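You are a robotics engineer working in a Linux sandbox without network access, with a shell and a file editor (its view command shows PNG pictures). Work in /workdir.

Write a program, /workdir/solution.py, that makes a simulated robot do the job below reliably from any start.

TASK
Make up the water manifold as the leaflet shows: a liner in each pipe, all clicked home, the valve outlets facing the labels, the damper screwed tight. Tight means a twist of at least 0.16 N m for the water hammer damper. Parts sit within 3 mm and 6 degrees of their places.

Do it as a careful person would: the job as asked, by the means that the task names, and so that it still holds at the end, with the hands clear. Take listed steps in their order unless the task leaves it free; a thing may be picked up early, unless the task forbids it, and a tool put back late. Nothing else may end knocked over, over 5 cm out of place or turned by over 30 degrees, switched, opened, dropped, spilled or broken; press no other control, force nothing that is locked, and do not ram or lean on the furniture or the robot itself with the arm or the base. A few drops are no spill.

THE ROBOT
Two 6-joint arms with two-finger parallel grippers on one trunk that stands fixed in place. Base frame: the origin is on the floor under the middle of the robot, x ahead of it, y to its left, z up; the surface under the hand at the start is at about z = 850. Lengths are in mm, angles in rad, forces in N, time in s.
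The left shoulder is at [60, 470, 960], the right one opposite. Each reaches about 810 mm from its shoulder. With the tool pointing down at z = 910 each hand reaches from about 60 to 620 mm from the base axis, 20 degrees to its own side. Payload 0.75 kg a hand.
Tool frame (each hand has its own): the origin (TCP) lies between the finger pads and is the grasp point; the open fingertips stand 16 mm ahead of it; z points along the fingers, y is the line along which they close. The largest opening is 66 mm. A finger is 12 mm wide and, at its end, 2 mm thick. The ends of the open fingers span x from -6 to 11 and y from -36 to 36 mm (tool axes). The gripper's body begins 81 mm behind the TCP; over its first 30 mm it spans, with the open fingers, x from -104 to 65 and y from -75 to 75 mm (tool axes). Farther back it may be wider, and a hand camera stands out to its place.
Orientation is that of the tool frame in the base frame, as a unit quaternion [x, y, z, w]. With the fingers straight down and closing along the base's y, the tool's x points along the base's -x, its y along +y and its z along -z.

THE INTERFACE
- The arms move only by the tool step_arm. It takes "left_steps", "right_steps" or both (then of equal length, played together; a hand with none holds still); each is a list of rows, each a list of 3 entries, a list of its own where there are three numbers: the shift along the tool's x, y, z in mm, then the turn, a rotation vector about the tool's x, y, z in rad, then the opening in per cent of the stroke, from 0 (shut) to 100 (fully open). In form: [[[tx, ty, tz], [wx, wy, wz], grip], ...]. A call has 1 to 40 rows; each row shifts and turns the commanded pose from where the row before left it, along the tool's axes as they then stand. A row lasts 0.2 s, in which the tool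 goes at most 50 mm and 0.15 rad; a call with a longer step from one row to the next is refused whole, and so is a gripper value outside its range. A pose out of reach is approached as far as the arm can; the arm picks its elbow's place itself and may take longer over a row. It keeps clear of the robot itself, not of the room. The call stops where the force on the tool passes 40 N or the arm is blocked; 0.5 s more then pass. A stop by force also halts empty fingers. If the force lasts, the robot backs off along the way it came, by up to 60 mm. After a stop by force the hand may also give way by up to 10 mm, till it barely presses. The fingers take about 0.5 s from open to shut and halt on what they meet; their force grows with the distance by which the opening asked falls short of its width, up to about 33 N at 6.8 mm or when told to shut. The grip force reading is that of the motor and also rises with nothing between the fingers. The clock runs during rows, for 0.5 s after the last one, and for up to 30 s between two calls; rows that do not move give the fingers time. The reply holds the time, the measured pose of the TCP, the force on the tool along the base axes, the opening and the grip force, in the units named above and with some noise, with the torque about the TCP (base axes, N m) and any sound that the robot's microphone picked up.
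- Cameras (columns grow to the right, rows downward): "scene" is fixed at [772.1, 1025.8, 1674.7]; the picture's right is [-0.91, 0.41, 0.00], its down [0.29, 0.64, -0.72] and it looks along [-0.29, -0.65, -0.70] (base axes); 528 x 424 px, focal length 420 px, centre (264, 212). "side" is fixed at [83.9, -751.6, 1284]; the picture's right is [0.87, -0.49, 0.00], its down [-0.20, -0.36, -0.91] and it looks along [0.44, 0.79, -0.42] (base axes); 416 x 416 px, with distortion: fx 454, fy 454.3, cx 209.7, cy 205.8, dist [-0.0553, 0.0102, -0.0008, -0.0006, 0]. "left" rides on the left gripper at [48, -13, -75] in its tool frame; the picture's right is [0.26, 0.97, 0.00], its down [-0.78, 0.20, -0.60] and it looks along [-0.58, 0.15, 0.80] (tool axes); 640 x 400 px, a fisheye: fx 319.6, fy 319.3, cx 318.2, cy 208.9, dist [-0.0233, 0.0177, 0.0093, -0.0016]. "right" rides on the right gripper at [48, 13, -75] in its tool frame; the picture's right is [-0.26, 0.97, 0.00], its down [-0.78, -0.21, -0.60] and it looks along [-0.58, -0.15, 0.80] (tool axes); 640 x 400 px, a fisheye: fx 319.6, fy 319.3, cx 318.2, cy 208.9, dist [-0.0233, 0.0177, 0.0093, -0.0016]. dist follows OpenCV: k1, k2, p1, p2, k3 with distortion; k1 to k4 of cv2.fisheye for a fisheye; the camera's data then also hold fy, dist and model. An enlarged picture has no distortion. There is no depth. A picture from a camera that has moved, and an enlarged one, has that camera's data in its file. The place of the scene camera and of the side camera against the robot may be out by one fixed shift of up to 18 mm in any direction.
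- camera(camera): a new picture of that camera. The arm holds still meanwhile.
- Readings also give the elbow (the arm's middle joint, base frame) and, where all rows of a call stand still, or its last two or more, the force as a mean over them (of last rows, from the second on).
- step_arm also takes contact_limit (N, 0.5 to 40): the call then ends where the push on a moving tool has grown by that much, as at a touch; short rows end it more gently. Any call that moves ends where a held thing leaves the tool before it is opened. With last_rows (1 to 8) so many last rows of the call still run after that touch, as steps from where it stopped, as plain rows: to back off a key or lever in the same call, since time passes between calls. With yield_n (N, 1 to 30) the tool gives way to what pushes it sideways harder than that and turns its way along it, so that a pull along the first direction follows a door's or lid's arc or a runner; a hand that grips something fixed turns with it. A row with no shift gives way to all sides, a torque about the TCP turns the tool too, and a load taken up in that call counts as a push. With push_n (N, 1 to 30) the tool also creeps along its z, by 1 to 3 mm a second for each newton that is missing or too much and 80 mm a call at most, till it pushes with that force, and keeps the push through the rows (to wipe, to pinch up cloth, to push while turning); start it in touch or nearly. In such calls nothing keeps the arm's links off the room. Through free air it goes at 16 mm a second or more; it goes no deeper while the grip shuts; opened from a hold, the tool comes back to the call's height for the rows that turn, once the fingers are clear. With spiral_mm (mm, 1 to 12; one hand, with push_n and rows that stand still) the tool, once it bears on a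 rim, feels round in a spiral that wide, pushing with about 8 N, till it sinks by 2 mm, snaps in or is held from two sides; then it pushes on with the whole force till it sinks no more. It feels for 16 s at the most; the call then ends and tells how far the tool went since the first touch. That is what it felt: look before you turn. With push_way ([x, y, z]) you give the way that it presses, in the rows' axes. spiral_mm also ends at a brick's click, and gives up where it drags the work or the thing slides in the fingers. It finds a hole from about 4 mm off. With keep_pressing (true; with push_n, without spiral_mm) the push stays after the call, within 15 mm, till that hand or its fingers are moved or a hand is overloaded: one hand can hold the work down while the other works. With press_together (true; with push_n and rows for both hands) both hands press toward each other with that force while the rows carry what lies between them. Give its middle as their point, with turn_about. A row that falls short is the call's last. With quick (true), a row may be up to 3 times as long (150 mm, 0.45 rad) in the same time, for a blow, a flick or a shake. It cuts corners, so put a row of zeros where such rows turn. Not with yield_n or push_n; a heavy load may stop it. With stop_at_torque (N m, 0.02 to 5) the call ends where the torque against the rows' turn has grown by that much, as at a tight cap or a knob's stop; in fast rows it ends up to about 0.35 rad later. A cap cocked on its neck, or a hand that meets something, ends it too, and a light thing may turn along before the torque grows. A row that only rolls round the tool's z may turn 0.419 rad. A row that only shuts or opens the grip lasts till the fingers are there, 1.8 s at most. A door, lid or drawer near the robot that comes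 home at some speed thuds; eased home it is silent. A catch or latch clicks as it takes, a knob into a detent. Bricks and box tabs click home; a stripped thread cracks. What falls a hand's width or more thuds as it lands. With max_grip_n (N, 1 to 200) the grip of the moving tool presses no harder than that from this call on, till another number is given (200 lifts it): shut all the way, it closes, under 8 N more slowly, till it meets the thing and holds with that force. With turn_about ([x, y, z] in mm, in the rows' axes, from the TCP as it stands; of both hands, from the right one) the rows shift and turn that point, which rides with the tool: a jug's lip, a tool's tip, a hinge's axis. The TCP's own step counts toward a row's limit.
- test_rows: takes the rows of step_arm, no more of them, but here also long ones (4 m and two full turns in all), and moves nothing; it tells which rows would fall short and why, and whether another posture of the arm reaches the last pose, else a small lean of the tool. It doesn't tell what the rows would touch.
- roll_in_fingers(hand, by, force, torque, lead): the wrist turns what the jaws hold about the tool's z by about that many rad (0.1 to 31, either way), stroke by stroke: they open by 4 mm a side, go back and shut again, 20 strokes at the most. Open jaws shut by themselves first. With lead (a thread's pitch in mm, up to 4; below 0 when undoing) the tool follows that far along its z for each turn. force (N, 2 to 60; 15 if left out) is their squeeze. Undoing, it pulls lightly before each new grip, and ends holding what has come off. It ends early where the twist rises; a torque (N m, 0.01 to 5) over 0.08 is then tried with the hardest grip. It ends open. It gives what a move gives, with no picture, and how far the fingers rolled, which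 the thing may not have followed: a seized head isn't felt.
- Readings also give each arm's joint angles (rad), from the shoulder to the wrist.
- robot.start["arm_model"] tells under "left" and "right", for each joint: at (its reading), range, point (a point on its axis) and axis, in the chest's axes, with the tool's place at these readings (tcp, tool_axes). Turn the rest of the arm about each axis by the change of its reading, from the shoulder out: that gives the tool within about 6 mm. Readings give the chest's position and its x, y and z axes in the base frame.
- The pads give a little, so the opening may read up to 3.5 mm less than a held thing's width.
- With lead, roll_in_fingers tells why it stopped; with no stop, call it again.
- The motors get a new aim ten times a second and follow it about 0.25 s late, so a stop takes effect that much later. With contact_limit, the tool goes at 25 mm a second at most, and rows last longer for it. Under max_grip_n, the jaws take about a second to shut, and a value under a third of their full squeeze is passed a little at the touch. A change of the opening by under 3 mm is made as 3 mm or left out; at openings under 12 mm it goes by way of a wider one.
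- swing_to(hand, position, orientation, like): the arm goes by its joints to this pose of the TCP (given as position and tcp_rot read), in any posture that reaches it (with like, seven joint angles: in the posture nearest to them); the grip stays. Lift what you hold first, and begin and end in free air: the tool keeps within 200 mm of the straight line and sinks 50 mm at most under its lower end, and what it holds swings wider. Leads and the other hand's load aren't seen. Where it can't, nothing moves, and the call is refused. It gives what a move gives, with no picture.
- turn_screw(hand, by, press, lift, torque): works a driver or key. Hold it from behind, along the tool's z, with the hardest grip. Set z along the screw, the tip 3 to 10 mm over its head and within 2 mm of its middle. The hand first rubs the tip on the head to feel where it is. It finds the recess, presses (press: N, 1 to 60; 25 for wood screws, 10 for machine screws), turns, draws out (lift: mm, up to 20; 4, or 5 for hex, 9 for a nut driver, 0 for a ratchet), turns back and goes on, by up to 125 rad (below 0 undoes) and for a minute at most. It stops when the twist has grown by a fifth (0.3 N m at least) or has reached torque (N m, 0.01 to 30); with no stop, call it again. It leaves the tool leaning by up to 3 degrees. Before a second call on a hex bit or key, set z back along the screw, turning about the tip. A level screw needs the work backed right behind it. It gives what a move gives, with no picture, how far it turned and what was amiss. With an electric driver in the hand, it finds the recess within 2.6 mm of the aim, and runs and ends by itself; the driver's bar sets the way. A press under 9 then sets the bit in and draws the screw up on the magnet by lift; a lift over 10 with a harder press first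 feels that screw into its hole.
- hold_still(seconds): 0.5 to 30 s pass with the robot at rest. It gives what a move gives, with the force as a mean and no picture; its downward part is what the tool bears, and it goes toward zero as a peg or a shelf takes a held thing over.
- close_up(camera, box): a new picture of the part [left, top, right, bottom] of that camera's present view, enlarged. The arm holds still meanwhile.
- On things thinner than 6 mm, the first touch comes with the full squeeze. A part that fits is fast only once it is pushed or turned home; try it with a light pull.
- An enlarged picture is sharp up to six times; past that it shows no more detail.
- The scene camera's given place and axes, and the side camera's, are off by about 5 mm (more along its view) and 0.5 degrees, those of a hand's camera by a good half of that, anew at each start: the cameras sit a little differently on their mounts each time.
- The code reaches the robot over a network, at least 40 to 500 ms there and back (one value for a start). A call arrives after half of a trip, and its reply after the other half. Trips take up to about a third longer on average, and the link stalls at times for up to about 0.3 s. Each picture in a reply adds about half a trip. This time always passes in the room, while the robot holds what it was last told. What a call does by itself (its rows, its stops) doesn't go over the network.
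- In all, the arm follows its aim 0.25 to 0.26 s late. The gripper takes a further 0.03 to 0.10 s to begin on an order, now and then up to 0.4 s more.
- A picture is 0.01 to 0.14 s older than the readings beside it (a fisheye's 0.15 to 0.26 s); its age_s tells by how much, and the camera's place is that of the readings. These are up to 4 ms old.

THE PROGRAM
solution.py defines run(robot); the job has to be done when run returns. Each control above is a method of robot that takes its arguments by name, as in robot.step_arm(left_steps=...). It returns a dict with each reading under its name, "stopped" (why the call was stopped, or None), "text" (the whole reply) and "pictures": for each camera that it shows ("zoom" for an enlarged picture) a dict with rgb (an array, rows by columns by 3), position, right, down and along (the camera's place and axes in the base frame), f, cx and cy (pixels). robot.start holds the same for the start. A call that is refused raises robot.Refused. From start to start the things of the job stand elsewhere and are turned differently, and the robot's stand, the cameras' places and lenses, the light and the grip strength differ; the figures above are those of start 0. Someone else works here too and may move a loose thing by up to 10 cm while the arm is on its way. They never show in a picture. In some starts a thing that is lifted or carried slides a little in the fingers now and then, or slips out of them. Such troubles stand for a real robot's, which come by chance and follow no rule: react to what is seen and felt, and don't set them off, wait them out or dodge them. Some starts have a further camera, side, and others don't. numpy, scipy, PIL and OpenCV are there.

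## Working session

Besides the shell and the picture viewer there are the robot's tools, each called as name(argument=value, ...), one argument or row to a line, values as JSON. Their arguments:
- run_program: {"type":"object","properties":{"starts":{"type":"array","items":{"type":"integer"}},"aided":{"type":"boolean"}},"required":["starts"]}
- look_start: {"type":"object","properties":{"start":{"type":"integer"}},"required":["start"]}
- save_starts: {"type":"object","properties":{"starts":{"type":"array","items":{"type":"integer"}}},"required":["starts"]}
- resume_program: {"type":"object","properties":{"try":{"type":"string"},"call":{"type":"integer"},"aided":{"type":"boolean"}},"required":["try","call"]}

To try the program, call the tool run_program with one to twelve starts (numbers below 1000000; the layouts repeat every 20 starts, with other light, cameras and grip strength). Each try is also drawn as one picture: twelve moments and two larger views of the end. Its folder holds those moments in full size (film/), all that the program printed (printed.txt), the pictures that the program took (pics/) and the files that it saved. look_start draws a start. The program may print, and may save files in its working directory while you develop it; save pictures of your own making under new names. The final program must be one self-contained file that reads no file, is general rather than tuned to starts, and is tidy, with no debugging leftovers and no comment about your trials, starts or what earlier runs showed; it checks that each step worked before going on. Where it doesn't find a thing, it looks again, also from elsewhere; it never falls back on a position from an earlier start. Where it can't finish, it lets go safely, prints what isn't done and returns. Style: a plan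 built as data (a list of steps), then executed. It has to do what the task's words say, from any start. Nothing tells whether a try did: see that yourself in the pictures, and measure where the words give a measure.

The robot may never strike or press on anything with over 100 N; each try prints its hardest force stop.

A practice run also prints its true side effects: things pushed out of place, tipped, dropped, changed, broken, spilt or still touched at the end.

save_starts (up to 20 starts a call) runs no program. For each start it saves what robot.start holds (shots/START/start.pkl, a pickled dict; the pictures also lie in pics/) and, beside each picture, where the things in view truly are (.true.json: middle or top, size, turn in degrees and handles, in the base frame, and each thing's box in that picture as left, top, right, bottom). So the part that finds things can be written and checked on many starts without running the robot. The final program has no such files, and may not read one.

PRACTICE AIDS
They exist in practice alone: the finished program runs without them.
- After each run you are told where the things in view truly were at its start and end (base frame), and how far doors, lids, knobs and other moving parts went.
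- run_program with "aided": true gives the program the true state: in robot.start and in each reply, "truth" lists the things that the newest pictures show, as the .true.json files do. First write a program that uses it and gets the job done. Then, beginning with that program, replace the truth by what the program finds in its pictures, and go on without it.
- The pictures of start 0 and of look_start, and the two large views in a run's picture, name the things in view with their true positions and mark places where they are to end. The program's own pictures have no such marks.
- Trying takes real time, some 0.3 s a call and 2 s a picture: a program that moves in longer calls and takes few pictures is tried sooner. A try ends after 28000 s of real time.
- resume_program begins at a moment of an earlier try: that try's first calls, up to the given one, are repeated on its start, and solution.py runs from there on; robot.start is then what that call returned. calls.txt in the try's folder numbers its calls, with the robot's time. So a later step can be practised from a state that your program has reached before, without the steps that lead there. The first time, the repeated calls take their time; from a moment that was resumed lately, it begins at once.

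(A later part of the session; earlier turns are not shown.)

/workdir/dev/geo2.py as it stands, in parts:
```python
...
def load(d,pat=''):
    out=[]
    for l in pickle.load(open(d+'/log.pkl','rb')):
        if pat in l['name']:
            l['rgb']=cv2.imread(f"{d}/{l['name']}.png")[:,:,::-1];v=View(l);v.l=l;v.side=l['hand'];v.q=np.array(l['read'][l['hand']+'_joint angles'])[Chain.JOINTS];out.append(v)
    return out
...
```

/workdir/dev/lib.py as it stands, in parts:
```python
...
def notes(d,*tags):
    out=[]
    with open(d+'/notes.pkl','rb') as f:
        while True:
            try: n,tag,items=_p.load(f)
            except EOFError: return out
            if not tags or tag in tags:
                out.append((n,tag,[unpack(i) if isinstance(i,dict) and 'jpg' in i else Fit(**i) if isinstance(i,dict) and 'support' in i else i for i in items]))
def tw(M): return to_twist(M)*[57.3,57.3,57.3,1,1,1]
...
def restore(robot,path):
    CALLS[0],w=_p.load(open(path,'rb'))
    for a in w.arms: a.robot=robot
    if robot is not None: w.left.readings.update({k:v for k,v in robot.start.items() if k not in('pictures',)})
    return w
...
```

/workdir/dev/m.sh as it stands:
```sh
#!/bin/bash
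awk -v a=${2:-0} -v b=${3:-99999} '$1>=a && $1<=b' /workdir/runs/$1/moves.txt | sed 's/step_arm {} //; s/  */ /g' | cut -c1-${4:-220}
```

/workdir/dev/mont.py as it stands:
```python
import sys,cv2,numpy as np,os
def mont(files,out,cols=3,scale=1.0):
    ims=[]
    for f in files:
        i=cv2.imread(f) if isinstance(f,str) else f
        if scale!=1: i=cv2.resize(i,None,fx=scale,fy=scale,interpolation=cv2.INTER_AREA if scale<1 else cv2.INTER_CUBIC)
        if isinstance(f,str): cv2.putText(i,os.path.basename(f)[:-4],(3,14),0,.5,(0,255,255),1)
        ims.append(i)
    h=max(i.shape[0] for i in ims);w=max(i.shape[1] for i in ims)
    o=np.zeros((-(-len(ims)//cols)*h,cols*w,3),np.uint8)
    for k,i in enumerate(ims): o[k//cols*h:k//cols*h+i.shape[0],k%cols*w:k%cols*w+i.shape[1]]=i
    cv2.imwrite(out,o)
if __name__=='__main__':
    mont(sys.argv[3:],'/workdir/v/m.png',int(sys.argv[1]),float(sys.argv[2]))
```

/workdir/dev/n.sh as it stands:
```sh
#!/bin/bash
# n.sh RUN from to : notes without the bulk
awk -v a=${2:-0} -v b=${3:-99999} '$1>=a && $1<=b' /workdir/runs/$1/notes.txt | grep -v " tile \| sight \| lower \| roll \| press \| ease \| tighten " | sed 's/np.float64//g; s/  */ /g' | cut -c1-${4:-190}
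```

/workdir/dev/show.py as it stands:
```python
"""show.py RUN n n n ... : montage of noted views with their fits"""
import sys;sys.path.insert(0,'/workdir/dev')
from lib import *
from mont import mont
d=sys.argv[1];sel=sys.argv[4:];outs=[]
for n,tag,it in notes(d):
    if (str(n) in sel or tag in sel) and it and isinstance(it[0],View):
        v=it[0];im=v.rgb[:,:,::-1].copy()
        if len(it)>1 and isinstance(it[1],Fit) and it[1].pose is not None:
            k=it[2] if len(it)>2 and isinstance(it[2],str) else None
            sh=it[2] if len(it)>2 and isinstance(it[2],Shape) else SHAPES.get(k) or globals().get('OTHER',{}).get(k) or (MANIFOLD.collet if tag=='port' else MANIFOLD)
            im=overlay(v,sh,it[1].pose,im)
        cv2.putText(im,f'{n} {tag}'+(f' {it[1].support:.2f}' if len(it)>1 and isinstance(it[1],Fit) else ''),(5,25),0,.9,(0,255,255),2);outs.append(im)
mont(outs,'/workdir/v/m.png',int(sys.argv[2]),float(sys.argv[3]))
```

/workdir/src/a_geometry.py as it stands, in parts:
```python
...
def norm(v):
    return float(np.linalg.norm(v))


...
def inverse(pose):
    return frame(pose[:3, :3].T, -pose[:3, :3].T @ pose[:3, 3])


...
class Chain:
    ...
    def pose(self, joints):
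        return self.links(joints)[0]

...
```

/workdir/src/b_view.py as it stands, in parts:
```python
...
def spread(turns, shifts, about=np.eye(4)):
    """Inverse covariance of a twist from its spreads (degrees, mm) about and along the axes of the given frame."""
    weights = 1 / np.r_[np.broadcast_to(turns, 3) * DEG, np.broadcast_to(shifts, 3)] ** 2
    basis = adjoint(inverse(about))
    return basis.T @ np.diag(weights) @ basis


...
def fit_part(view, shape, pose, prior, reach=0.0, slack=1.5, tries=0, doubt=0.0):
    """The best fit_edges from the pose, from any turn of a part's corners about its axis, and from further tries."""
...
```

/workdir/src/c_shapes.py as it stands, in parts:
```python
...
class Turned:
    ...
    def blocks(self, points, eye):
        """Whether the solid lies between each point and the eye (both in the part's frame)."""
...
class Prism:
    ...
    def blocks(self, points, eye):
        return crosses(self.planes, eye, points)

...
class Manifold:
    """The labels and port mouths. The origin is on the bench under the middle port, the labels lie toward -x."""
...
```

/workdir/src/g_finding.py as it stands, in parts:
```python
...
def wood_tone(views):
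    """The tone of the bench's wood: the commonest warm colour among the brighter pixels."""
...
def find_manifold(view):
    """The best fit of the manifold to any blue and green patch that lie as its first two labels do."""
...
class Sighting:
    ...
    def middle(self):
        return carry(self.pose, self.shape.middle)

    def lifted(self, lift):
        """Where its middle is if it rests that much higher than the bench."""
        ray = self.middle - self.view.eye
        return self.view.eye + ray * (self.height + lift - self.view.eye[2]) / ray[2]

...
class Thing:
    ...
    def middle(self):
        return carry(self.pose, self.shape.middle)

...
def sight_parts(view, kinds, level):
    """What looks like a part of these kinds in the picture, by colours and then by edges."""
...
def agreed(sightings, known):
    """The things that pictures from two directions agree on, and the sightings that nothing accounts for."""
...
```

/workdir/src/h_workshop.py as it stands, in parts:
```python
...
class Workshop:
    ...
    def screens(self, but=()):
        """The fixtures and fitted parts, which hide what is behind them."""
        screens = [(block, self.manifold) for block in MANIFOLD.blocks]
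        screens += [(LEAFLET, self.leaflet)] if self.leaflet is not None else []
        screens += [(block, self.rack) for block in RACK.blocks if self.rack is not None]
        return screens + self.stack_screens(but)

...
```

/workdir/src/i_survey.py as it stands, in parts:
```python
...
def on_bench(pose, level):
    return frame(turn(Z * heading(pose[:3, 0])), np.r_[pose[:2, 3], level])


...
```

```bash
cd /workdir; dev/n.sh 029_start3 52 52 1200; dev/n.sh 029_start3 461 512 220; dev/m.sh 029_start3 819 880 260
```

```text
52 things liner 0.93 [350. 309. 863.] 0; liner 0.91 [335. 214. 863.] 0; liner 0.90 [507. 337. 863.] 0; liner 0.86 [532. 455. 863.] 1; stop end 0.86 [ 426. -127. 862.] 89; valve 0.83 [ 460. -207. 862.] 90; short pipe 0.81 [438. 501. 897.] 0; short pipe 0.80 [394. 504. 897.] 1; blue wheel 0.76 [374. -7. 861.] 1; damper 0.76 [ 421. -279. 865.] 90; long pipe 0.74 [482. 499. 919.] 0; yellow wheel 0.73 [371. -92. 861.] 1; green wheel 0.72 [ 496. -144. 861.] 1; valve 0.67 [516. -25. 862.] 89; valve 0.67 [453. 3. 862.] 90; pipe stub 0.59 [529. 520. 857.] 90;
461 STEP valve on the washer port 1040.30 cp 12 call 819
462 hold valve [ 460.16 -207.43 862.03] right side 180 0 0 7 35.00 6.15
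463 inspect view fit 0.84/172 valve [ 0.23 0.42 0.8 0.3 -0.8 -0.43] [0.84]
464 inspect view fit 0.87/173 valve [-0.18 -0.15 -1.14 0.18 0.3 0.35] [0.87]
465 take valve 23.80 32.80 [5.7, 4.6, -0.1]
466 seat view fit 0.90/172 valve [-72.2 66.94 -72.39 -5.86 -0.28 5.86] [-0.11 0.22 0.37] [ 1. 0. -0.01]
467 meeting top 4 644 [[ -0.36 0.78 -0.51] [ 331.25 -72.02 1018.3 ]]
468 TROUBLE valve on the washer port the right hand was stopped on its way
471 confirm valve [368.66 -68.69 864.77] [(0.7115654334608926), (0.8048456572098966)] [array([369.87, -69.11, 862.05])]
472 hold valve [369.87 -69.11 862.05] right side 180 0 0 11 41.00 3.08
473 inspect view fit 0.90/183 valve [-0.07 0.09 -1.18 0.04 0.1 -0.33] [0.9]
474 inspect view fit 0.90/182 valve [ 0.5 0.1 0.04 -0.46 0.63 0.02] [0.9]
475 take valve 24.00 33.50 [6.3, 10.3, -0.2]
476 seat view fit 0.91/156 valve [71. 68.32 71.09 -8.79 -0.15 6.11] [ 0.36 -0.84 0.07] [1. 0.03 0. ]
477 meeting top 4 635 [[ -0.5 0.71 -0.5 ] [ 330.98 -70.71 1020.44]]
478 seat view fit 0.84/158 valve [71.74 68.31 73.64 -8.44 -0.99 6.18] [ 0.56 0.91 -0.03] [1. 0.03 0.01]
479 taker view fit 0.77/202 valve [ 0.87 0.48 -1.05 -0.93 -2.21 1.79]
480 taker view fit 0.79/201 valve [ 0.02 -0.75 0.21 1.6 -0.32 0.33]
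481 take valve 23.80 33.10 [-0.9, 2.7, -0.2]
482 seat view fit 0.77/173 valve [179.72 1.27 0. 2.37 1.9 42.57] [-0.95 -1.02 -1.05] [-0.01 -0.03 -1. ]
483 yaw 0.00 1.08 0.96 [ -0.21 23.28 -25.67]
484 seat view fit 0.83/170 valve [178.39 0.81 -0.75 1.43 0.88 41.52] [-0.03 0.61 -0.04] [ 0.01 -0.03 -1. ]
485 target view fit 0.92/106 [ 0.14 0.03 -0. -0.25 -0.09 0.81]
509 base view fit 0.84/304 [ 0.08 0.47 -0.02 0.47 -0.32 -1.33]
510 fitted view fit 0.78/207 valve [ 1.34 0.78 0.46 0.73 -0.39 1.11] [0.78, 0.78, 0.38, 0.31] True
511 STEP blue wheel on the sink port 1163.00 cp 13 call 921
512 hold blue wheel [373.51 -6.77 860.5 ] left top 300 0 0 15 48.50 0.27
820 right 11 t 1044.0 [ 480.91 -198.23 948.98] F [-7.5, -6.3, -1.4] op 35.0 0.0 
822 right step_arm {'contact_limit': np.float64(13.0)} 9 t 1047.9 [ 487.21 -191.32 899.14] F [1.0, 1.4, 3.6] op 35.0 0.1 
823 right 1 t 1048.7 [ 481.35 -193.89 890.52] F [3.3, 1.5, 2.6] op 35.0 0.0 
824 right 1 t 1049.6 [ 480.85 -194.82 889.26] F [-1.9, -1.4, -0.8] op 35.0 0.0 
825 right 1 t 1050.4 [ 480.51 -196.42 890.53] F [-6.2, -3.9, -2.0] op 35.0 0.0 
826 right 1 t 1051.2 [ 480.72 -196.45 890.72] F [-2.4, -1.0, -2.6] op 35.0 0.0 
827 right 1 t 1052.0 [ 482.53 -195.35 892.91] F [-3.6, -1.6, -1.4] op 35.0 0.0 
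829 right step_arm {'contact_limit': np.float64(13.0)} 5 t 1054.5 [ 486.82 -192.49 882.02] F [1.1, 0.4, 2.6] op 35.0 0.1 
830 right 1 t 1055.3 [ 483.83 -194.86 873.58] F [0.5, 0.8, 3.4] op 35.0 0.0 
831 right 1 t 1056.2 [ 482.3 -196.09 867.75] F [-4.3, -2.1, 1.7] op 35.0 0.1 
832 right 1 t 1057.0 [ 481.79 -196.04 867.48] F [-3.1, -2.0, -0.5] op 35.0 0.0 
833 right 1 t 1057.8 [ 481.3 -196.38 867.38] F [2.2, 2.0, 0.5] op 35.0 0.0 
834 right 1 t 1058.6 [ 482.42 -195.93 867.37] F [5.1, 3.6, 0.5] op 35.0 0.2 
835 right 1 t 1059.4 [ 482.31 -196.01 867.26] F [5.2, 2.5, -1.4] op 35.0 0.1 
836 right 1 t 1060.2 [ 482.03 -195.7 867.3 ] F [7.0, 5.1, -2.0] op 35.0 0.1 
837 right 1 t 1061.2 [ 481.95 -195.41 867.43] F [5.7, 4.6, -0.1] op 23.8 32.8 
838 right 5 t 1062.8 [ 479.28 -196.64 894.44] F [1.5, 0.0, -5.1] op 23.8 33.5 
840 right 18 t 1067.8 [ 370.08 -106.11 982.88] F [-0.4, -1.7, 0.1] op 0.0 25.1 STOP stopped in row 12 (right hand): the held thing left the tool; the commanded pose is now the measured one heard: thud, thud | stopped in row 12 (right hand): the held thing left
841 right 3 t 1069.0 [ 370.09 -106.12 982.98] F [-2.0, -1.5, -0.6] op 0.0 25.7 
842 right 1 t 1070.0 [ 370.49 -105.93 982.88] F [3.7, 2.9, 1.6] op 40.0 0.1 
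843 right 8 t 1072.4 [ 289.85 -116.76 1136.76] F [1.7, 4.4, 0.4] op 66.0 0.0 
845 right 8 t 1076.2 [ 400.45 -110.07 1086.08] F [-10.5, -8.0, -6.2] op 66.0 0.0 
847 right 12 t 1080.0 [373.13 -48.25 938.38] F [7.1, 9.8, 0.3] op 40.9 0.0 
849 right step_arm {'contact_limit': np.float64(13.0)} 8 t 1083.5 [372.73 -49.1 896.19] F [2.9, 4.1, -1.2] op 40.9 0.1 
850 right 1 t 1084.3 [371.81 -49.35 896.44] F [-1.7, -3.4, -2.0] op 40.9 0.1 
851 right 1 t 1085.1 [372.68 -47.87 898.86] F [-5.5, -8.3, -1.2] op 40.9 0.0 
852 right 1 t 1085.9 [372.42 -48.01 898.27] F [-2.4, -5.2, 0.2] op 40.9 0.1 
853 right 1 t 1086.7 [371.23 -48.84 892.3 ] F [-5.2, -7.6, -0.7] op 40.9 0.1 
854 right 1 t 1087.5 [371. -48.79 892.22] F [-1.9, -4.0, 0.7] op 40.9 0.0 
855 right 1 t 1088.3 [371.24 -47.68 892.07] F [0.0, -0.1, 0.1] op 40.9 0.0 
856 right 1 t 1089.1 [371.25 -47.49 892.18] F [-4.0, -5.1, -2.4] op 40.9 0.1 
858 right step_arm {'contact_limit': np.float64(13.0)} 5 t 1091.6 [373.94 -43.61 878.17] F [1.0, 1.4, 2.9] op 40.9 0.1 
859 right 1 t 1092.4 [371.1 -47.88 870.35] F [0.4, 0.5, 2.2] op 40.9 0.0 
860 right 1 t 1093.2 [370.84 -50.57 865.29] F [-5.3, -8.1, -0.4] op 40.9 0.1 
861 right 1 t 1094.0 [372.03 -49.35 866.37] F [-5.5, -7.4, -1.5] op 40.9 0.0 
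862 right 1 t 1094.8 [371.8 -48.98 866.51] F [-1.9, -2.3, -1.4] op 40.9 0.1 
863 right 1 t 1095.7 [372.06 -47.8 867.06] F [-2.5, -4.0, -2.1] op 40.9 0.0 
864 right 1 t 1096.5 [372.19 -47.63 867.36] F [-1.5, -1.6, -3.3] op 40.9 0.1 
865 right 1 t 1097.3 [372.71 -47.47 867.54] F [8.0, 10.4, -1.3] op 40.9 0.1 
866 right 1 t 1098.3 [372.16 -47.08 867.7 ] F [6.3, 10.3, -0.2] op 24.0 33.5 
867 right 5 t 1099.9 [371.37 -48.54 898.69] F [0.6, 1.3, -4.8] op 24.0 33.1 
869 right 22 t 1106.6 [ 331.13 -70.45 1026.13] F [4.8, 3.7, -3.0] op 24.0 33.1 
871 left 21 t 1112.3 [ 291.87 -25.69 1113.62] F [-2.8, 7.8, -3.6] op 40.9 0.1 
873 left 5 t 1114.3 [ 306.01 -45.34 1081.73] F [-4.5, 9.1, -2.9] op 40.9 0.1 
874 left 1 t 1115.1 [ 307.2 -45.61 1081.96] F [-3.1, 5.0, -1.9] op 40.9 0.0 
875 left 1 t 1115.9 [ 307.83 -46.07 1079. ] F [1.9, -4.4, 3.3] op 40.9 0.0 
876 left 1 t 1116.7 [ 307.06 -43.33 1076.92] F [-3.3, 7.4, -3.4] op 40.9 0.0 
877 left 1 t 1117.5 [ 308.27 -43.95 1078.8 ] F [-0.8, 1.9, -1.2] op 40.9 0.1 
879 left 4 t 1119.3 [ 315.23 -52.96 1065.04] F [-2.0, 6.5, -1.1] op 40.9 0.1 
880 left 1 t 1120.1 [ 317.83 -53.33 1058.52] F [-4.4, 10.2, -3.3] op 40.9 0.0 
```

View /workdir/runs/029_start3/film.png

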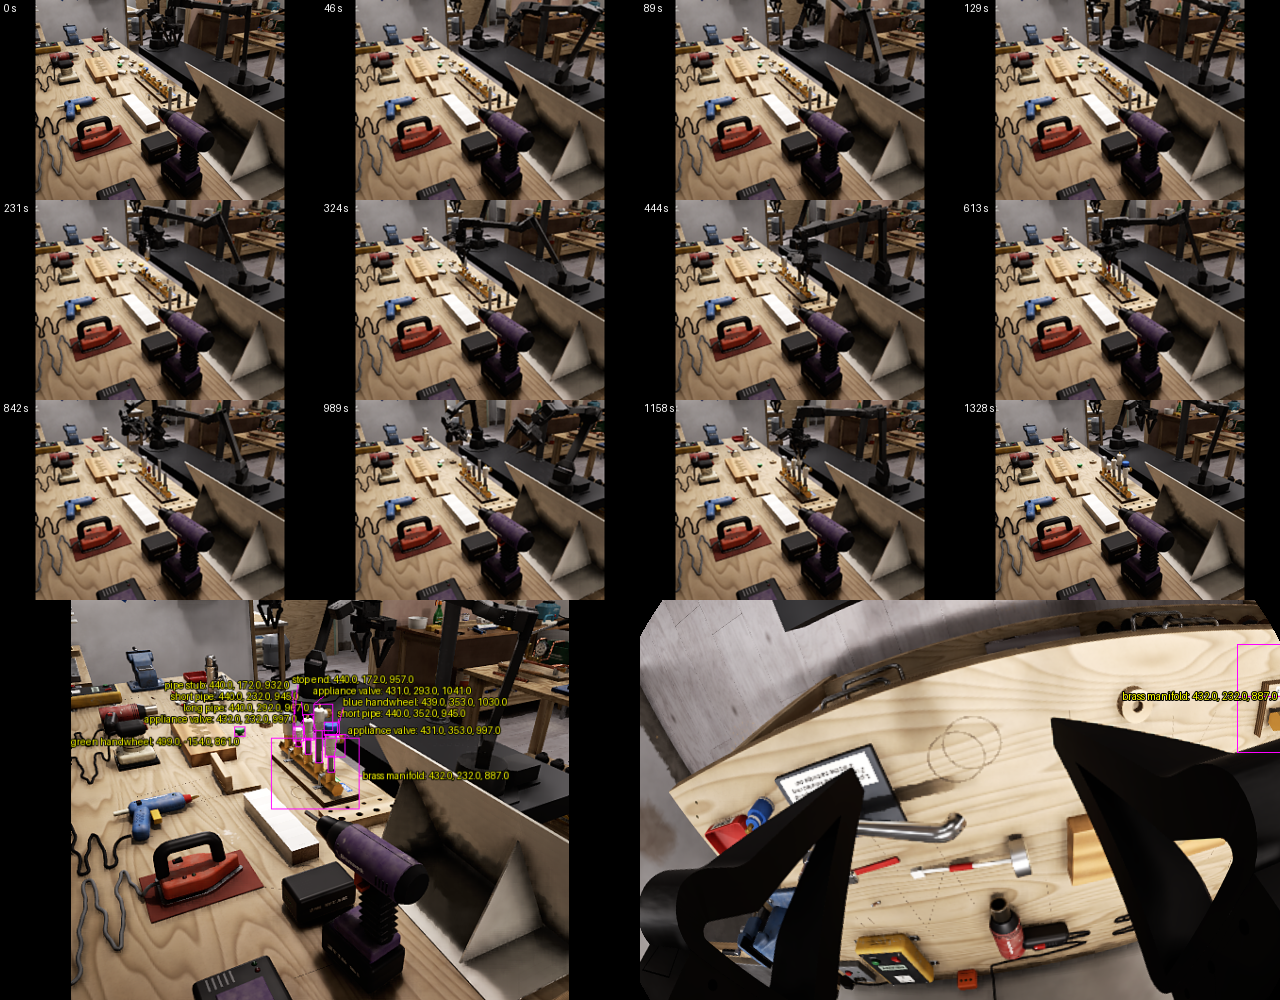

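```bash
cd /workdir; cat runs/029_start19/printed.txt | tail -30; dev/n.sh 029_start19 40 60 1300 | grep -E "things|rack|front|leaflet"; dev/n.sh 029_start19 0 2000 220 | grep -n -E "STEP|TROUBLE" ; dev/n.sh 029_start19 0 2000 220 | tail -50
```

```text
    carry_out(shop, todo[0])
    ~~~~~~~~~^^^^^^^^^^^^^^^
  File "/workdir/src/z_plan.py", line 59, in carry_out
    step.action(shop, step.port, bring(shop, step.part))
                                 ~~~~~^^^^^^^^^^^^^^^^^
  File "/workdir/src/j_handling.py", line 416, in bring
    pick(shop, kind)
    ~~~~^^^^^^^^^^^^
  File "/workdir/src/j_handling.py", line 178, in pick
    rated = [(*best_hold(shop, thing, shop.crowding([thing])), thing) for thing in candidates(shop, kind)]
                                                                                   ~~~~~~~~~~^^^^^^^^^^^^
  File "/workdir/src/i_survey.py", line 179, in candidates
    search(shop, kind)
    ~~~~~~^^^^^^^^^^^^
  File "/workdir/src/i_survey.py", line 172, in search
    if confirm(shop, sighting):
       ~~~~~~~^^^^^^^^^^^^^^^^
  File "/workdir/src/i_survey.py", line 148, in confirm
    sightings += sight_parts(view, [sighting.kind], shop.level)
                 ~~~~~~~~~~~^^^^^^^^^^^^^^^^^^^^^^^^^^^^^^^^^^^
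  File "/workdir/src/g_finding.py", line 243, in sight_parts
    for sighting in map(refined, colour_matches(view, maps, scale, kind, level)):
                                 ~~~~~~~~~~~~~~^^^^^^^^^^^^^^^^^^^^^^^^^^^^^^^^
  File "/workdir/src/g_finding.py", line 208, in colour_matches
    scores = likeness(view, maps, probes(shown, pose, view.eye), some - some.mean(0))
                                  ~~~~~~^^^^^^^^^^^^^^^^^^^^^^^
  File "/workdir/src/g_finding.py", line 95, in probes
    rows[:, 4] /= rows[:, 4].sum()
    ~~~~^^^^^^
IndexError: too many indices for array: array is 1-dimensional, but 2 were indexed
45 front 254.00
46 leaflet fit 0.77/530 [306.03 500.98 856.98] view
47 rack fit 0.56/294 [366.83 455.96 852.51]
58 things liner 0.93 [312. 107. 866.] 1; liner 0.91 [482. 280. 866.] 0; stop end 0.90 [ 410. -138. 866.] 89; liner 0.88 [480. 72. 866.] 1; pipe stub 0.84 [298. 265. 860.] 90; blue wheel 0.83 [306. -59. 864.] 1; long pipe 0.80 [433. 449. 923.] 0; short pipe 0.80 [389. 453. 901.] 0; valve 0.76 [466. 219. 866.] 90; yellow wheel 0.73 [ 322. -130. 864.] 1; damper 0.72 [ 391. -300. 869.] 90; green wheel 0.72 [478. 25. 864.] 1; short pipe 0.68 [344. 456. 901.] 0; valve 0.65 [408. -33. 866.] 90; valve 0.64 [456. -57. 866.] 89; liner 0.55 [ 550. -506. 865.] 86;
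11:59 STEP damper on the damper port 175.20 cp 0 call 111
38:133 STEP long pipe on the washer port 371.10 cp 1 call 259
49:170 STEP short pipe on the sink port 424.00 cp 2 call 306
60:197 STEP short pipe on the dishes port 465.60 cp 3 call 343
71:233 STEP pipe stub on the spare port 526.40 cp 4 call 401
94:274 STEP liner on the sink port 642.50 cp 5 call 487
98:278 TROUBLE liner on the sink port the liner is not where it was seen
110:300 STEP liner on the washer port 701.70 cp 6 call 539
122:321 STEP liner on the dishes port 745.50 cp 7 call 581
149:368 STEP liner on the spare port 881.80 cp 8 call 681
283 seat view fit 0.94/97 liner [ -44.53 -167.77 2.7 3.28 -0.41 31.45] [-0.37 0.27 0.08] [-0.11 0.04 -0.99]
284 yaw 300.00 0.39 0.24 [ -8.8 1.01 -24.14]
285 seat view fit 0.95/99 liner [ -44.61 -167.26 -0.86 2.91 -0.14 31.53] [ 0.58 -0.64 -0.17] [-0.12 0.04 -0.99]
286 target view fit 0.99/69 [ 0.03 0.06 -0. 0.68 0.48 0.49]
297 base view fit 0.88/313 [ 0.25 -0.25 -0.12 0.36 -0.99 0.57]
298 fitted view fit 0.98/80 liner [ 0.7 1.14 -0. 0.16 -0.31 -0.7 ] [0.98, 0.33, 0.17, 0.18] True
299 lined view fit 0.98/92 fit 0.45/59
300 STEP liner on the washer port 701.70 cp 6 call 539
301 hold liner [312.16 107.49 866.21] left top 0 -16 0 26 30.00 1.38
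302 inspect view fit 0.91/144 liner [ 1.14 -0.55 1.52 -0.41 -0.19 1.6 ] [0.91, 0.49]
303 inspect view fit 0.92/147 liner [ 0.18 -0.03 0.24 -0.49 0.24 -0.77] [0.92, 0.42]
304 take liner 13.00 32.80 [-1.7, 5.0, 0.4]
305 seat view fit 0.98/113 liner [ -2.65 -165.55 0.48 6.86 0.89 32.96] [-0.71 -0.15 0.32] [-0.25 0.02 -0.97]
306 yaw 330.00 0.07 0.00 [ -6.16 0.46 -24.23]
307 seat view fit 0.98/112 liner [ -2.87 -165.71 -1.2 6.15 0.74 33.27] [ 0.77 -0.45 0.52] [-0.25 0.02 -0.97]
308 target view fit 0.99/69 [ 0.02 0.06 -0. 1.55 -0.09 0.26]
318 base view fit 0.87/320 [ 0.29 0.3 0.16 -0.63 0.96 -0.44]
319 fitted view fit 0.92/80 liner [ 0.4 1.9 -0. 0.29 -0.01 -0.64] [0.92, 0.27, 0.24, 0.33] True
320 lined view fit 0.92/91 fit 0.46/58
321 STEP liner on the dishes port 745.50 cp 7 call 581
324 confirm liner [481.69 327. 859.83] [(0.8971169886669359), (0.8946171184493547), (0.45693410411546787)] [array([481.53, 327.16, 859.02])]
325 hold liner [481.53 327.16 859.02] left side 180 8 0 5 30.00 9.71
326 inspect view fit 0.85/147 liner [-0.29 -0.57 0.01 -0.51 0.64 0.32] [0.85, 0.79]
327 inspect view fit 0.79/148 liner [-0.07 0.36 0. -0.06 0.46 -0.21] [0.79, 0.75]
328 take liner 9.40 33.00 [-4.4, 1.1, -0.9]
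329 seat view fit 0.93/113 liner [123.05 0.02 131.39 -4.53 0.52 11.02] [ 0.49 0.1 -0.23] [1. 0.01 0.06]
330 meeting foot 0 0
331 set down liner left 0 [300 0] 180.00 2.18
332 seat view fit 0.85/113 liner [-123.13 -0.89 -130.61 -4.04 0.63 10.79] [ 0.2 -1.1 0.16] [ 1. -0. 0.06]
343 hold liner [300.28 -0.75 859.89] right side 180 0 0 5 30.00 3.53
344 inspect view fit 0.82/148 liner [ 0.19 -5.28 -0. 0.87 2.71 0.48] [0.82, 0.65]
345 inspect view fit 0.86/149 liner [ 0.09 0.12 -0.01 0.48 -0.03 -1.11] [0.86, 0.63]
346 take liner 9.40 33.00 [3.7, 7.4, 1.0]
347 seat view fit 0.86/112 liner [132.64 0.3 120.89 -3.88 -0.35 9.76] [ 1.14 0.11 -0.98] [ 1. 0.01 -0.09]
348 meeting top 3 388 [[ -0.29 0.76 -0.58] [ 332.18 -75.16 1017.3 ]]
349 seat view fit 0.97/112 liner [-132.86 -1.26 -121.28 -2.74 -0.25 8.78] [0.56 1.13 0.75] [ 1. 0.01 -0.1 ]
350 taker view fit 0.93/132 liner [0.08 1.47 0. 0.93 2.01 2.42]
351 taker view fit 0.95/137 liner [ 0. 0.23 0. -0.55 0.24 -0.36]
352 take liner 13.00 32.70 [-2.7, 5.3, 0.1]
353 seat view fit 0.97/93 liner [179.81 -0.27 1.02 -1.64 0.1 33.29] [-0.66 0.29 1.69] [ 0.01 -0.01 -1. ]
354 yaw 300.00 0.43 0.24 [ -5.72 -0.33 -25.06]
355 seat view fit 0.96/93 liner [179.25 -0.27 0.99 -2.3 0.39 34.99] [1.02 0.5 0.44] [ 0.01 -0.01 -1. ]
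356 target view fit 0.99/69 [ 0.03 0.03 -0. 0.03 0.54 0.32]
365 base view fit 0.91/236 [ 0.29 0.17 -0. 0.31 -0.15 0.2 ]
366 fitted view fit 0.95/80 liner [ 0.87 1.19 -0. 0.17 -0.24 0.17] [0.95, 0.3, 0.22, 0.18] True
367 lined view fit 0.88/92 fit 0.44/58
368 STEP liner on the spare port 881.80 cp 8 call 681
382 confirm liner [491.44 602.6 859.82] [(0.4232870371745167)] []
384 confirm liner [491.44 602.6 859.82] [(0.4232870371745167)] []
386 confirm liner [492.31 585.67 857.98] [(0.39436113923247235)] []
```

```bash
cd /workdir; dev/n.sh 029_start19 45 58 200;  dev/n.sh 029_start19 274 283 200; dev/n.sh 029_start19 368 400 200; grep "tile" runs/029_start19/notes.txt | awk '$1>368' | cut -c1-100; python3 - <<'E'
import json,glob
for f in sorted(glob.glob('/workdir/shots/19/pics/*true.json'))[:4]:
    d=json.load(open(f))
    print(f)
    for t in (d if isinstance(d,list) else d.get('things',d)):
        print('  ',{k:t[k] for k in t if k in('name','middle','top','size')})
    break
E
```

```text
45 front 254.00
46 leaflet fit 0.77/530 [306.03 500.98 856.98] view
47 rack fit 0.56/294 [366.83 455.96 852.51]
49 confirm liner [385.6 398.41 869.61] [(0.8332520584330189)] []
51 confirm liner [385.6 398.41 869.61] [(0.8332520584330189)] []
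53 confirm liner [385.58 394.02 869.92] [(0.810417190083172)] []
55 confirm liner [385.58 394.02 869.92] [(0.810417190083172)] []
57 confirm liner [ 552.54 -509.2 858.97] [(0.6770968980519892), (0.4228673880197786), (0.3556908401112713), (0.29701365584057504)] [array([ 550.4 , -506.39, 865.02])]
58 things liner 0.93 [312. 107. 866.] 1; liner 0.91 [482. 280. 866.] 0; stop end 0.90 [ 410. -138. 866.] 89; liner 0.88 [480. 72. 866.] 1; pipe stub 0.84 [298. 265. 860.] 90; blue wheel 0.83 [306. -59
274 STEP liner on the sink port 642.50 cp 5 call 487
275 hold liner [482.09 279.68 866.21] left top 30 0 0 26 30.00 0.30
276 inspect view fit 0.94/130 liner [ 0.49 -0.21 0.24 -0.36 -0.53 2.52] [0.94, 0.52]
277 inspect view fit 0.15/82 liner [-179.99 -0. -0.04 0.89 -0.42 26.78] [0.18, 0.15]
278 TROUBLE liner on the sink port the liner is not where it was seen
279 hold liner [479.88 72.36 866.21] left top 330 -8 0 26 30.00 1.33
280 inspect view fit 0.92/140 liner [-0.34 -1.55 -0.17 0.02 0.34 0.45] [0.92, 0.53]
281 inspect view fit 0.93/143 liner [-0.12 -0.29 -0.07 0.16 0.03 0.67] [0.93, 0.51]
282 take liner 13.00 32.90 [-4.8, 5.0, 0.3]
283 seat view fit 0.94/97 liner [ -44.53 -167.77 2.7 3.28 -0.41 31.45] [-0.37 0.27 0.08] [-0.11 0.04 -0.99]
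368 STEP liner on the spare port 881.80 cp 8 call 681
382 confirm liner [491.44 602.6 859.82] [(0.4232870371745167)] []
384 confirm liner [491.44 602.6 859.82] [(0.4232870371745167)] []
386 confirm liner [492.31 585.67 857.98] [(0.39436113923247235)] []
369 tile view [481.66 279.03 860.86]
370 tile view [429.   271.88 860.86]
371 tile view [544.   271.88 860.86]
372 tile view [429.   391.88 860.86]
373 tile view [544.   391.88 860.86]
374 tile view [429.   151.88 860.86]
375 tile view [544.   151.88 860.86]
376 tile view [314.   271.88 860.86]
377 tile view [314.   391.88 860.86]
378 tile view [314.   151.88 860.86]
379 tile view [429.   511.88 860.86]
380 tile view [544.   511.88 860.86]
381 tile view [491.44 602.6  859.82]
383 tile view [491.44 602.6  859.82]
385 tile view [492.31 585.67 857.98]
387 tile view [492.31 585.67 857.98]
/workdir/shots/19/pics/000_left.true.json
   {'name': 'brass manifold', 'size': [330.0, 96.0, 75.0]}
   {'name': 'pipe liner', 'size': [14.0, 14.0, 27.0]}
   {'name': 'pipe liner', 'size': [14.0, 14.0, 27.0]}
   {'name': 'pipe liner', 'size': [14.0, 14.0, 27.0]}
   {'name': 'pipe liner', 'size': [14.0, 14.0, 27.0]}
   {'name': 'short pipe', 'size': [15.0, 15.0, 84.0]}
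   {'name': 'appliance valve', 'size': [25.0, 42.0, 62.0]}
   {'name': 'blue handwheel', 'size': [34.0, 34.0, 23.0]}
   {'name': 'long pipe', 'size': [15.0, 15.0, 128.0]}
   {'name': 'appliance valve', 'size': [25.0, 42.0, 62.0]}
   {'name': 'green handwheel', 'size': [34.0, 34.0, 23.0]}
   {'name': 'short pipe', 'size': [15.0, 15.0, 84.0]}
   {'name': 'appliance valve', 'size': [25.0, 42.0, 62.0]}
   {'name': 'yellow handwheel', 'size': [34.0, 34.0, 23.0]}
   {'name': 'pipe stub', 'size': [15.0, 15.0, 58.0]}
   {'name': 'stop end', 'size': [25.0, 25.0, 32.0]}
```

```bash
cd /workdir; python3 dev/show.py runs/029_start19 3 0.42 48 50 52 54 377 276 277 381 387; dev/m.sh 029_start19 487 505 200
```

```text
488 left 18 t 648.0 [ 481.04 282.64 1097.24] F [-10.9, 4.9, -7.8] op 29.5 0.1 
489 left 5 t 649.5 [486.01 280.4 963.62] F [6.0, -3.7, 1.7] op 29.5 0.0 
491 left step_arm {'contact_limit': np.float64(13.0)} 9 t 653.2 [483.83 279.2 920.93] F [2.0, -0.9, 3.4] op 29.5 0.0 
492 left 1 t 654.0 [481.86 278.19 913.32] F [2.6, 0.3, 3.7] op 29.5 0.1 
493 left 1 t 654.7 [481.77 278.09 913.02] F [0.8, 0.4, 3.0] op 29.5 0.1 
494 left 1 t 655.5 [480.48 280.18 910.09] F [-6.8, 2.0, -0.7] op 29.5 0.1 
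495 left 1 t 656.3 [480.97 280.58 910.38] F [-7.0, 3.0, -1.5] op 29.5 0.0 
496 left 1 t 657.0 [482.38 280.28 911.81] F [-5.6, 3.2, -0.9] op 29.5 0.1 
497 left 1 t 657.8 [483.38 280.09 912.22] F [-5.0, 2.7, -2.1] op 29.5 0.1 
498 left 1 t 658.6 [483.28 279.59 912.43] F [1.4, -0.4, -1.6] op 29.5 0.1 
500 left 12 t 663.0 [467.74 77.44 990.22] F [-10.8, 10.9, -4.6] op 29.5 0.1 
501 left 2 t 664.0 [472.74 78.38 969.36] F [-1.5, 1.8, 1.3] op 29.5 0.0 
503 left step_arm {'contact_limit': np.float64(13.0)} 10 t 667.9 [477.39 73.46 913.3 ] F [2.4, -3.0, 3.4] op 29.5 0.1 
504 left 1 t 668.7 [475.41 75.32 906.55] F [-5.5, 5.8, -0.8] op 29.5 0.1 
505 left 1 t 669.5 [476.22 74.53 906.77] F [1.4, -1.8, 1.1] op 29.5 0.0 
```

View /workdir/v/m.png

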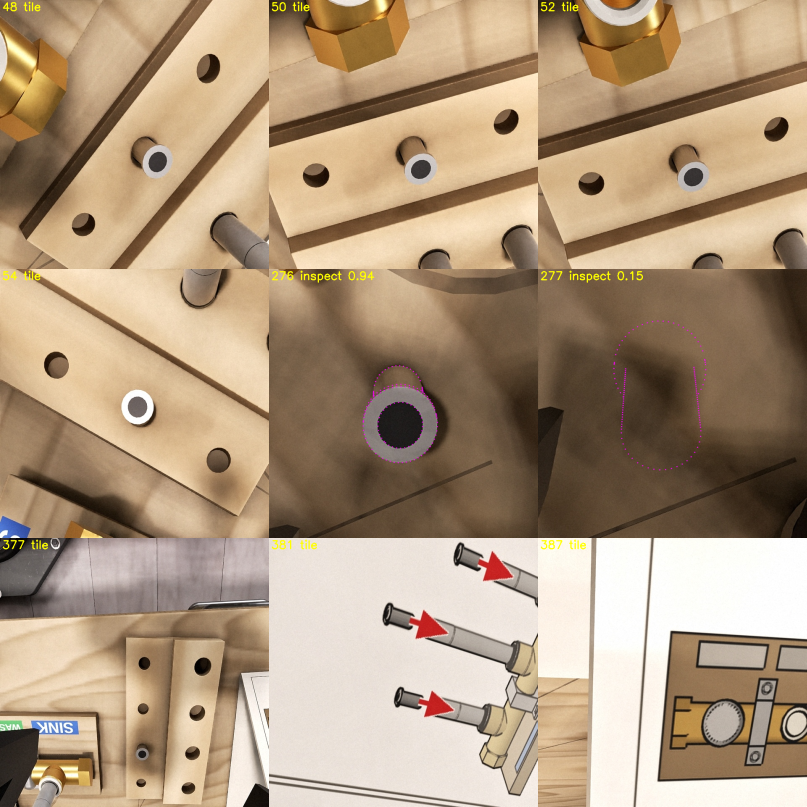

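```bash
cd /workdir; cat > dev/t_sight.py <<'E'
import sys;sys.path.insert(0,'/workdir/dev')
from lib import *
import time,glob
Manifold.spins=[0.0]
for d in sys.argv[1:]:
    N=notes(d,'spot','sight')
    first=on_bench([it for n,t,it in N if t=='spot'][0][1].pose,850)
    for n,tag,it in N:
        if tag!='sight' or n>8: continue
        v,f=it[:2]
        t=time.time()
        g=fit_part(v,MANIFOLD,first,spread(2.4,24),40,4,tries=8)
        t=time.time()-t
        v.arm.wood=wood_tone([v]); h=find_manifold(v)
        print(d,n,v.arm.side,f'{f.support:.2f}/{f.count:.0f}',f'{g.support:.2f}/{g.count:.0f}',f'{t:.1f}s',f'{h.support:.2f}',tw(inverse(first)@g.pose))
E
python3 dev/t_sight.py runs/029_start17 runs/029_start3; grep -h " sight " runs/029_*/notes.txt runs/028_*/notes.txt runs/027_*/notes.txt| awk '{split($5,a,"/"); if (a[1]<0.7) print}' | wc -l;  grep -h " sight " runs/029_*/notes.txt runs/028_*/notes.txt runs/027_*/notes.txt| wc -l; grep " sight " runs/029_*/notes.txt runs/028_*/notes.txt runs/027_*/notes.txt| awk '{split($5,a,"/"); if (a[1]<0.75) print}'
```

```text
runs/029_start17 2 right 0.42/477 0.86/461 0.5s 0.86 [  2.27   3.81  -7.01 -14.43 -12.18   2.27]
runs/029_start17 3 right 0.46/419 0.86/406 0.4s 0.86 [  2.64   5.01  -7.3   -6.78 -12.77   9.62]
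runs/029_start17 4 right 0.47/429 0.86/429 0.4s 0.86 [  2.73   4.77  -7.09  -8.45 -21.71  -7.92]
runs/029_start17 5 right 0.47/430 0.82/424 0.4s 0.61 [ 2.15  3.5  -6.54 -3.87 -0.98 22.09]
runs/029_start17 6 right 0.91/351 0.86/351 0.4s 0.00 [ 3.19  4.   -7.72 11.58 -6.23 27.34]
runs/029_start17 7 right 0.95/369 0.91/368 0.3s 0.00 [ -1.14   1.33  -2.16 -14.51 -16.56  -3.59]
runs/029_start17 8 right 0.93/384 0.91/382 0.4s 0.00 [  0.1    0.64  -2.55 -11.38 -10.68   3.76]
runs/029_start3 2 right 0.88/465 0.83/465 0.4s 0.38 [ -3.97  -4.24   3.91   9.23  16.25 -23.55]
runs/029_start3 3 right 0.81/375 0.85/375 0.5s 0.79 [ 0.39  0.44  0.83  6.14 36.34  1.94]
runs/029_start3 4 right 0.88/339 0.85/338 0.4s 0.00 [ 0.12  0.81  1.11  2.07 34.92  0.55]
runs/029_start3 5 right 0.90/402 0.86/402 0.4s 0.86 [ 0.12  2.29  1.4   3.9  36.16 -1.08]
runs/029_start3 6 right 0.86/372 0.80/373 0.4s 0.80 [-0.04 -0.15  1.37  6.7  35.07 -3.68]
runs/029_start3 7 right 0.87/425 0.84/425 0.4s 0.84 [ 0.26  0.65  1.41  7.83 34.95 -4.79]
runs/029_start3 8 right 0.86/406 0.80/406 0.4s 0.80 [-0.27 -0.41  1.35  7.27 32.8  -3.47]
8
439
runs/029_start10/notes.txt:3 sight view fit 0.74/390
runs/029_start10/notes.txt:8 sight view fit 0.74/422
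runs/029_start15/notes.txt:15 sight view fit 0.69/329
runs/029_start17/notes.txt:2 sight view fit 0.42/477
runs/029_start17/notes.txt:3 sight view fit 0.46/419
runs/029_start17/notes.txt:4 sight view fit 0.47/429
runs/029_start17/notes.txt:5 sight view fit 0.47/430
runs/029_start18/notes.txt:16 sight view fit 0.72/511
runs/029_start7/notes.txt:15 sight view fit 0.72/377
runs/028_start10/notes.txt:3 sight view fit 0.74/390
runs/028_start10/notes.txt:8 sight view fit 0.74/423
runs/028_start15/notes.txt:15 sight view fit 0.71/325
runs/028_start17/notes.txt:2 sight view fit 0.42/476
runs/028_start17/notes.txt:3 sight view fit 0.46/419
runs/028_start17/notes.txt:4 sight view fit 0.47/429
runs/028_start18/notes.txt:16 sight view fit 0.72/512
runs/028_start6/notes.txt:7 sight view fit 0.74/374
runs/028_start6/notes.txt:14 sight view fit 0.71/330
runs/028_start7/notes.txt:15 sight view fit 0.71/379
runs/027_start12/notes.txt:7 sight view fit 0.73/419
runs/027_start8/notes.txt:13 sight view fit 0.74/510
runs/027_start9/notes.txt:16 sight view fit 0.74/367
```

```bash
cd /workdir; cat > dev/t_rl.py <<'E'
import sys;sys.path.insert(0,'/workdir/dev')
from lib import *
d='runs/029_start19'
shop=restore(None,d+'/cp_0.pkl')
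S=[]
for n,tag,it in notes(d,'tile'):
    v=it[0]
    if (n<45 and norm(it[1][:2]-(385,396))<190) or n in(48,50,52,54,372,377,379):
        v.arm=shop.left if v.arm.side=='left' else shop.right
        v.screens=[s for s in shop.screens() if s[0] is not RACK.blocks[1]]
        ss=sight_parts(v,['liner'],shop.level)
        print(n,it[1],v.eye,[(round(s.quality,2),s.middle,s.lifted(6),round(s.pose[2,2],2)) for s in ss if norm(s.middle[:2]-(385,396))<30])
        S+=[s for s in ss if norm(s.middle[:2]-(385,396))<30]
        print([(t.quality,t.middle) for t in agreed(S,[])[0]])
E
python3 dev/t_rl.py
```

```text
18 [280.   510.35 860.86] [  57.98  506.7  1170.1 ] []
[]
19 [280.   390.35 860.86] [  63.92  448.47 1172.13] []
[]
20 [280.   270.35 860.86] [ 208.42  310.84 1225.46] []
[]
25 [400.   270.35 860.86] [ 319.48  296.9  1231.7 ] []
[]
26 [400.   390.35 860.86] [ 209.22  410.23 1295.19] [(np.float64(0.82), array([385.53, 398.41, 869.65]), array([384.46, 398.48, 872.21]), np.float64(1.0))]
[]
27 [400.   510.35 860.86] [ 211.69  470.04 1294.72] [(np.float64(0.8), array([385.48, 394.05, 870.12]), array([384.63, 394.42, 872.21]), np.float64(1.0))]
[]
28 [520.   510.35 860.86] [ 325.39  470.15 1291.22] []
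[]
29 [520.   390.35 860.86] [ 326.67  399.03 1293.88] []
[]
30 [520.   270.35 860.86] [ 371.6   315.28 1210.2 ] []
[]
48 [385.6  398.41 869.61] [ 380.42  254.89 1128.27] [(np.float64(0.74), array([384.76, 395.11, 873.74]), array([384.79, 395.95, 872.21]), np.float64(1.0))]
[(np.float64(0.7817067638492674), array([385.92, 398.78, 866.21]))]
50 [385.6  398.41 869.61] [ 408.11  233.64 1122.12] [(np.float64(0.75), array([384.38, 395.19, 872.68]), array([384.34, 395.5 , 872.21]), np.float64(1.0))]
[(np.float64(0.7873299900015149), array([385.36, 398.85, 866.21]))]
52 [385.58 394.02 869.92] [ 406.5   229.62 1119.1 ] [(np.float64(0.77), array([384.16, 395.41, 872.7 ]), array([384.11, 395.74, 872.21]), np.float64(1.0))]
[(np.float64(0.7967683675287466), array([385.26, 399.04, 866.21]))]
54 [385.58 394.02 869.92] [ 412.64  356.48 1166.44] [(np.float64(0.32), array([383.92, 399.04, 867.21]), array([384.4 , 398.33, 872.21]), np.float64(-1.0)), (np.float64(0.88), array([384.73, 395.44, 877.05]), array([384.26, 396.09, 872.21]), np.float64(1.0))]
[(np.float64(0.8524491033655086), array([385.32, 397.6 , 866.21]))]
372 [429.   391.88 860.86] [ 349.39  392.51 1229.1 ] [(np.float64(0.51), array([381.08, 396.46, 867.48]), array([380.66, 396.41, 872.21]), np.float64(-1.0)), (np.float64(0.89), array([378.38, 397.08, 873.66]), array([378.5 , 397.1 , 872.21]), np.float64(1.0))]
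[(np.float64(0.857516644860242), array([378.26, 397.89, 885.21])), (np.float64(0.825908309813915), array([384.19, 395.91, 872.21]))]
377 [314.   391.88 860.86] [ 233.54  397.26 1232.8 ] [(np.float64(0.77), array([381.2 , 396.44, 868.79]), array([379.81, 396.45, 872.21]), np.float64(1.0))]
[(np.float64(0.857516644860242), array([378.26, 397.89, 885.21])), (np.float64(0.825908309813915), array([384.19, 395.91, 872.21]))]
379 [429.   511.88 860.86] [ 391.16  440.88 1224.87] []
[(np.float64(0.857516644860242), array([378.26, 397.89, 885.21])), (np.float64(0.825908309813915), array([384.19, 395.91, 872.21]))]
```

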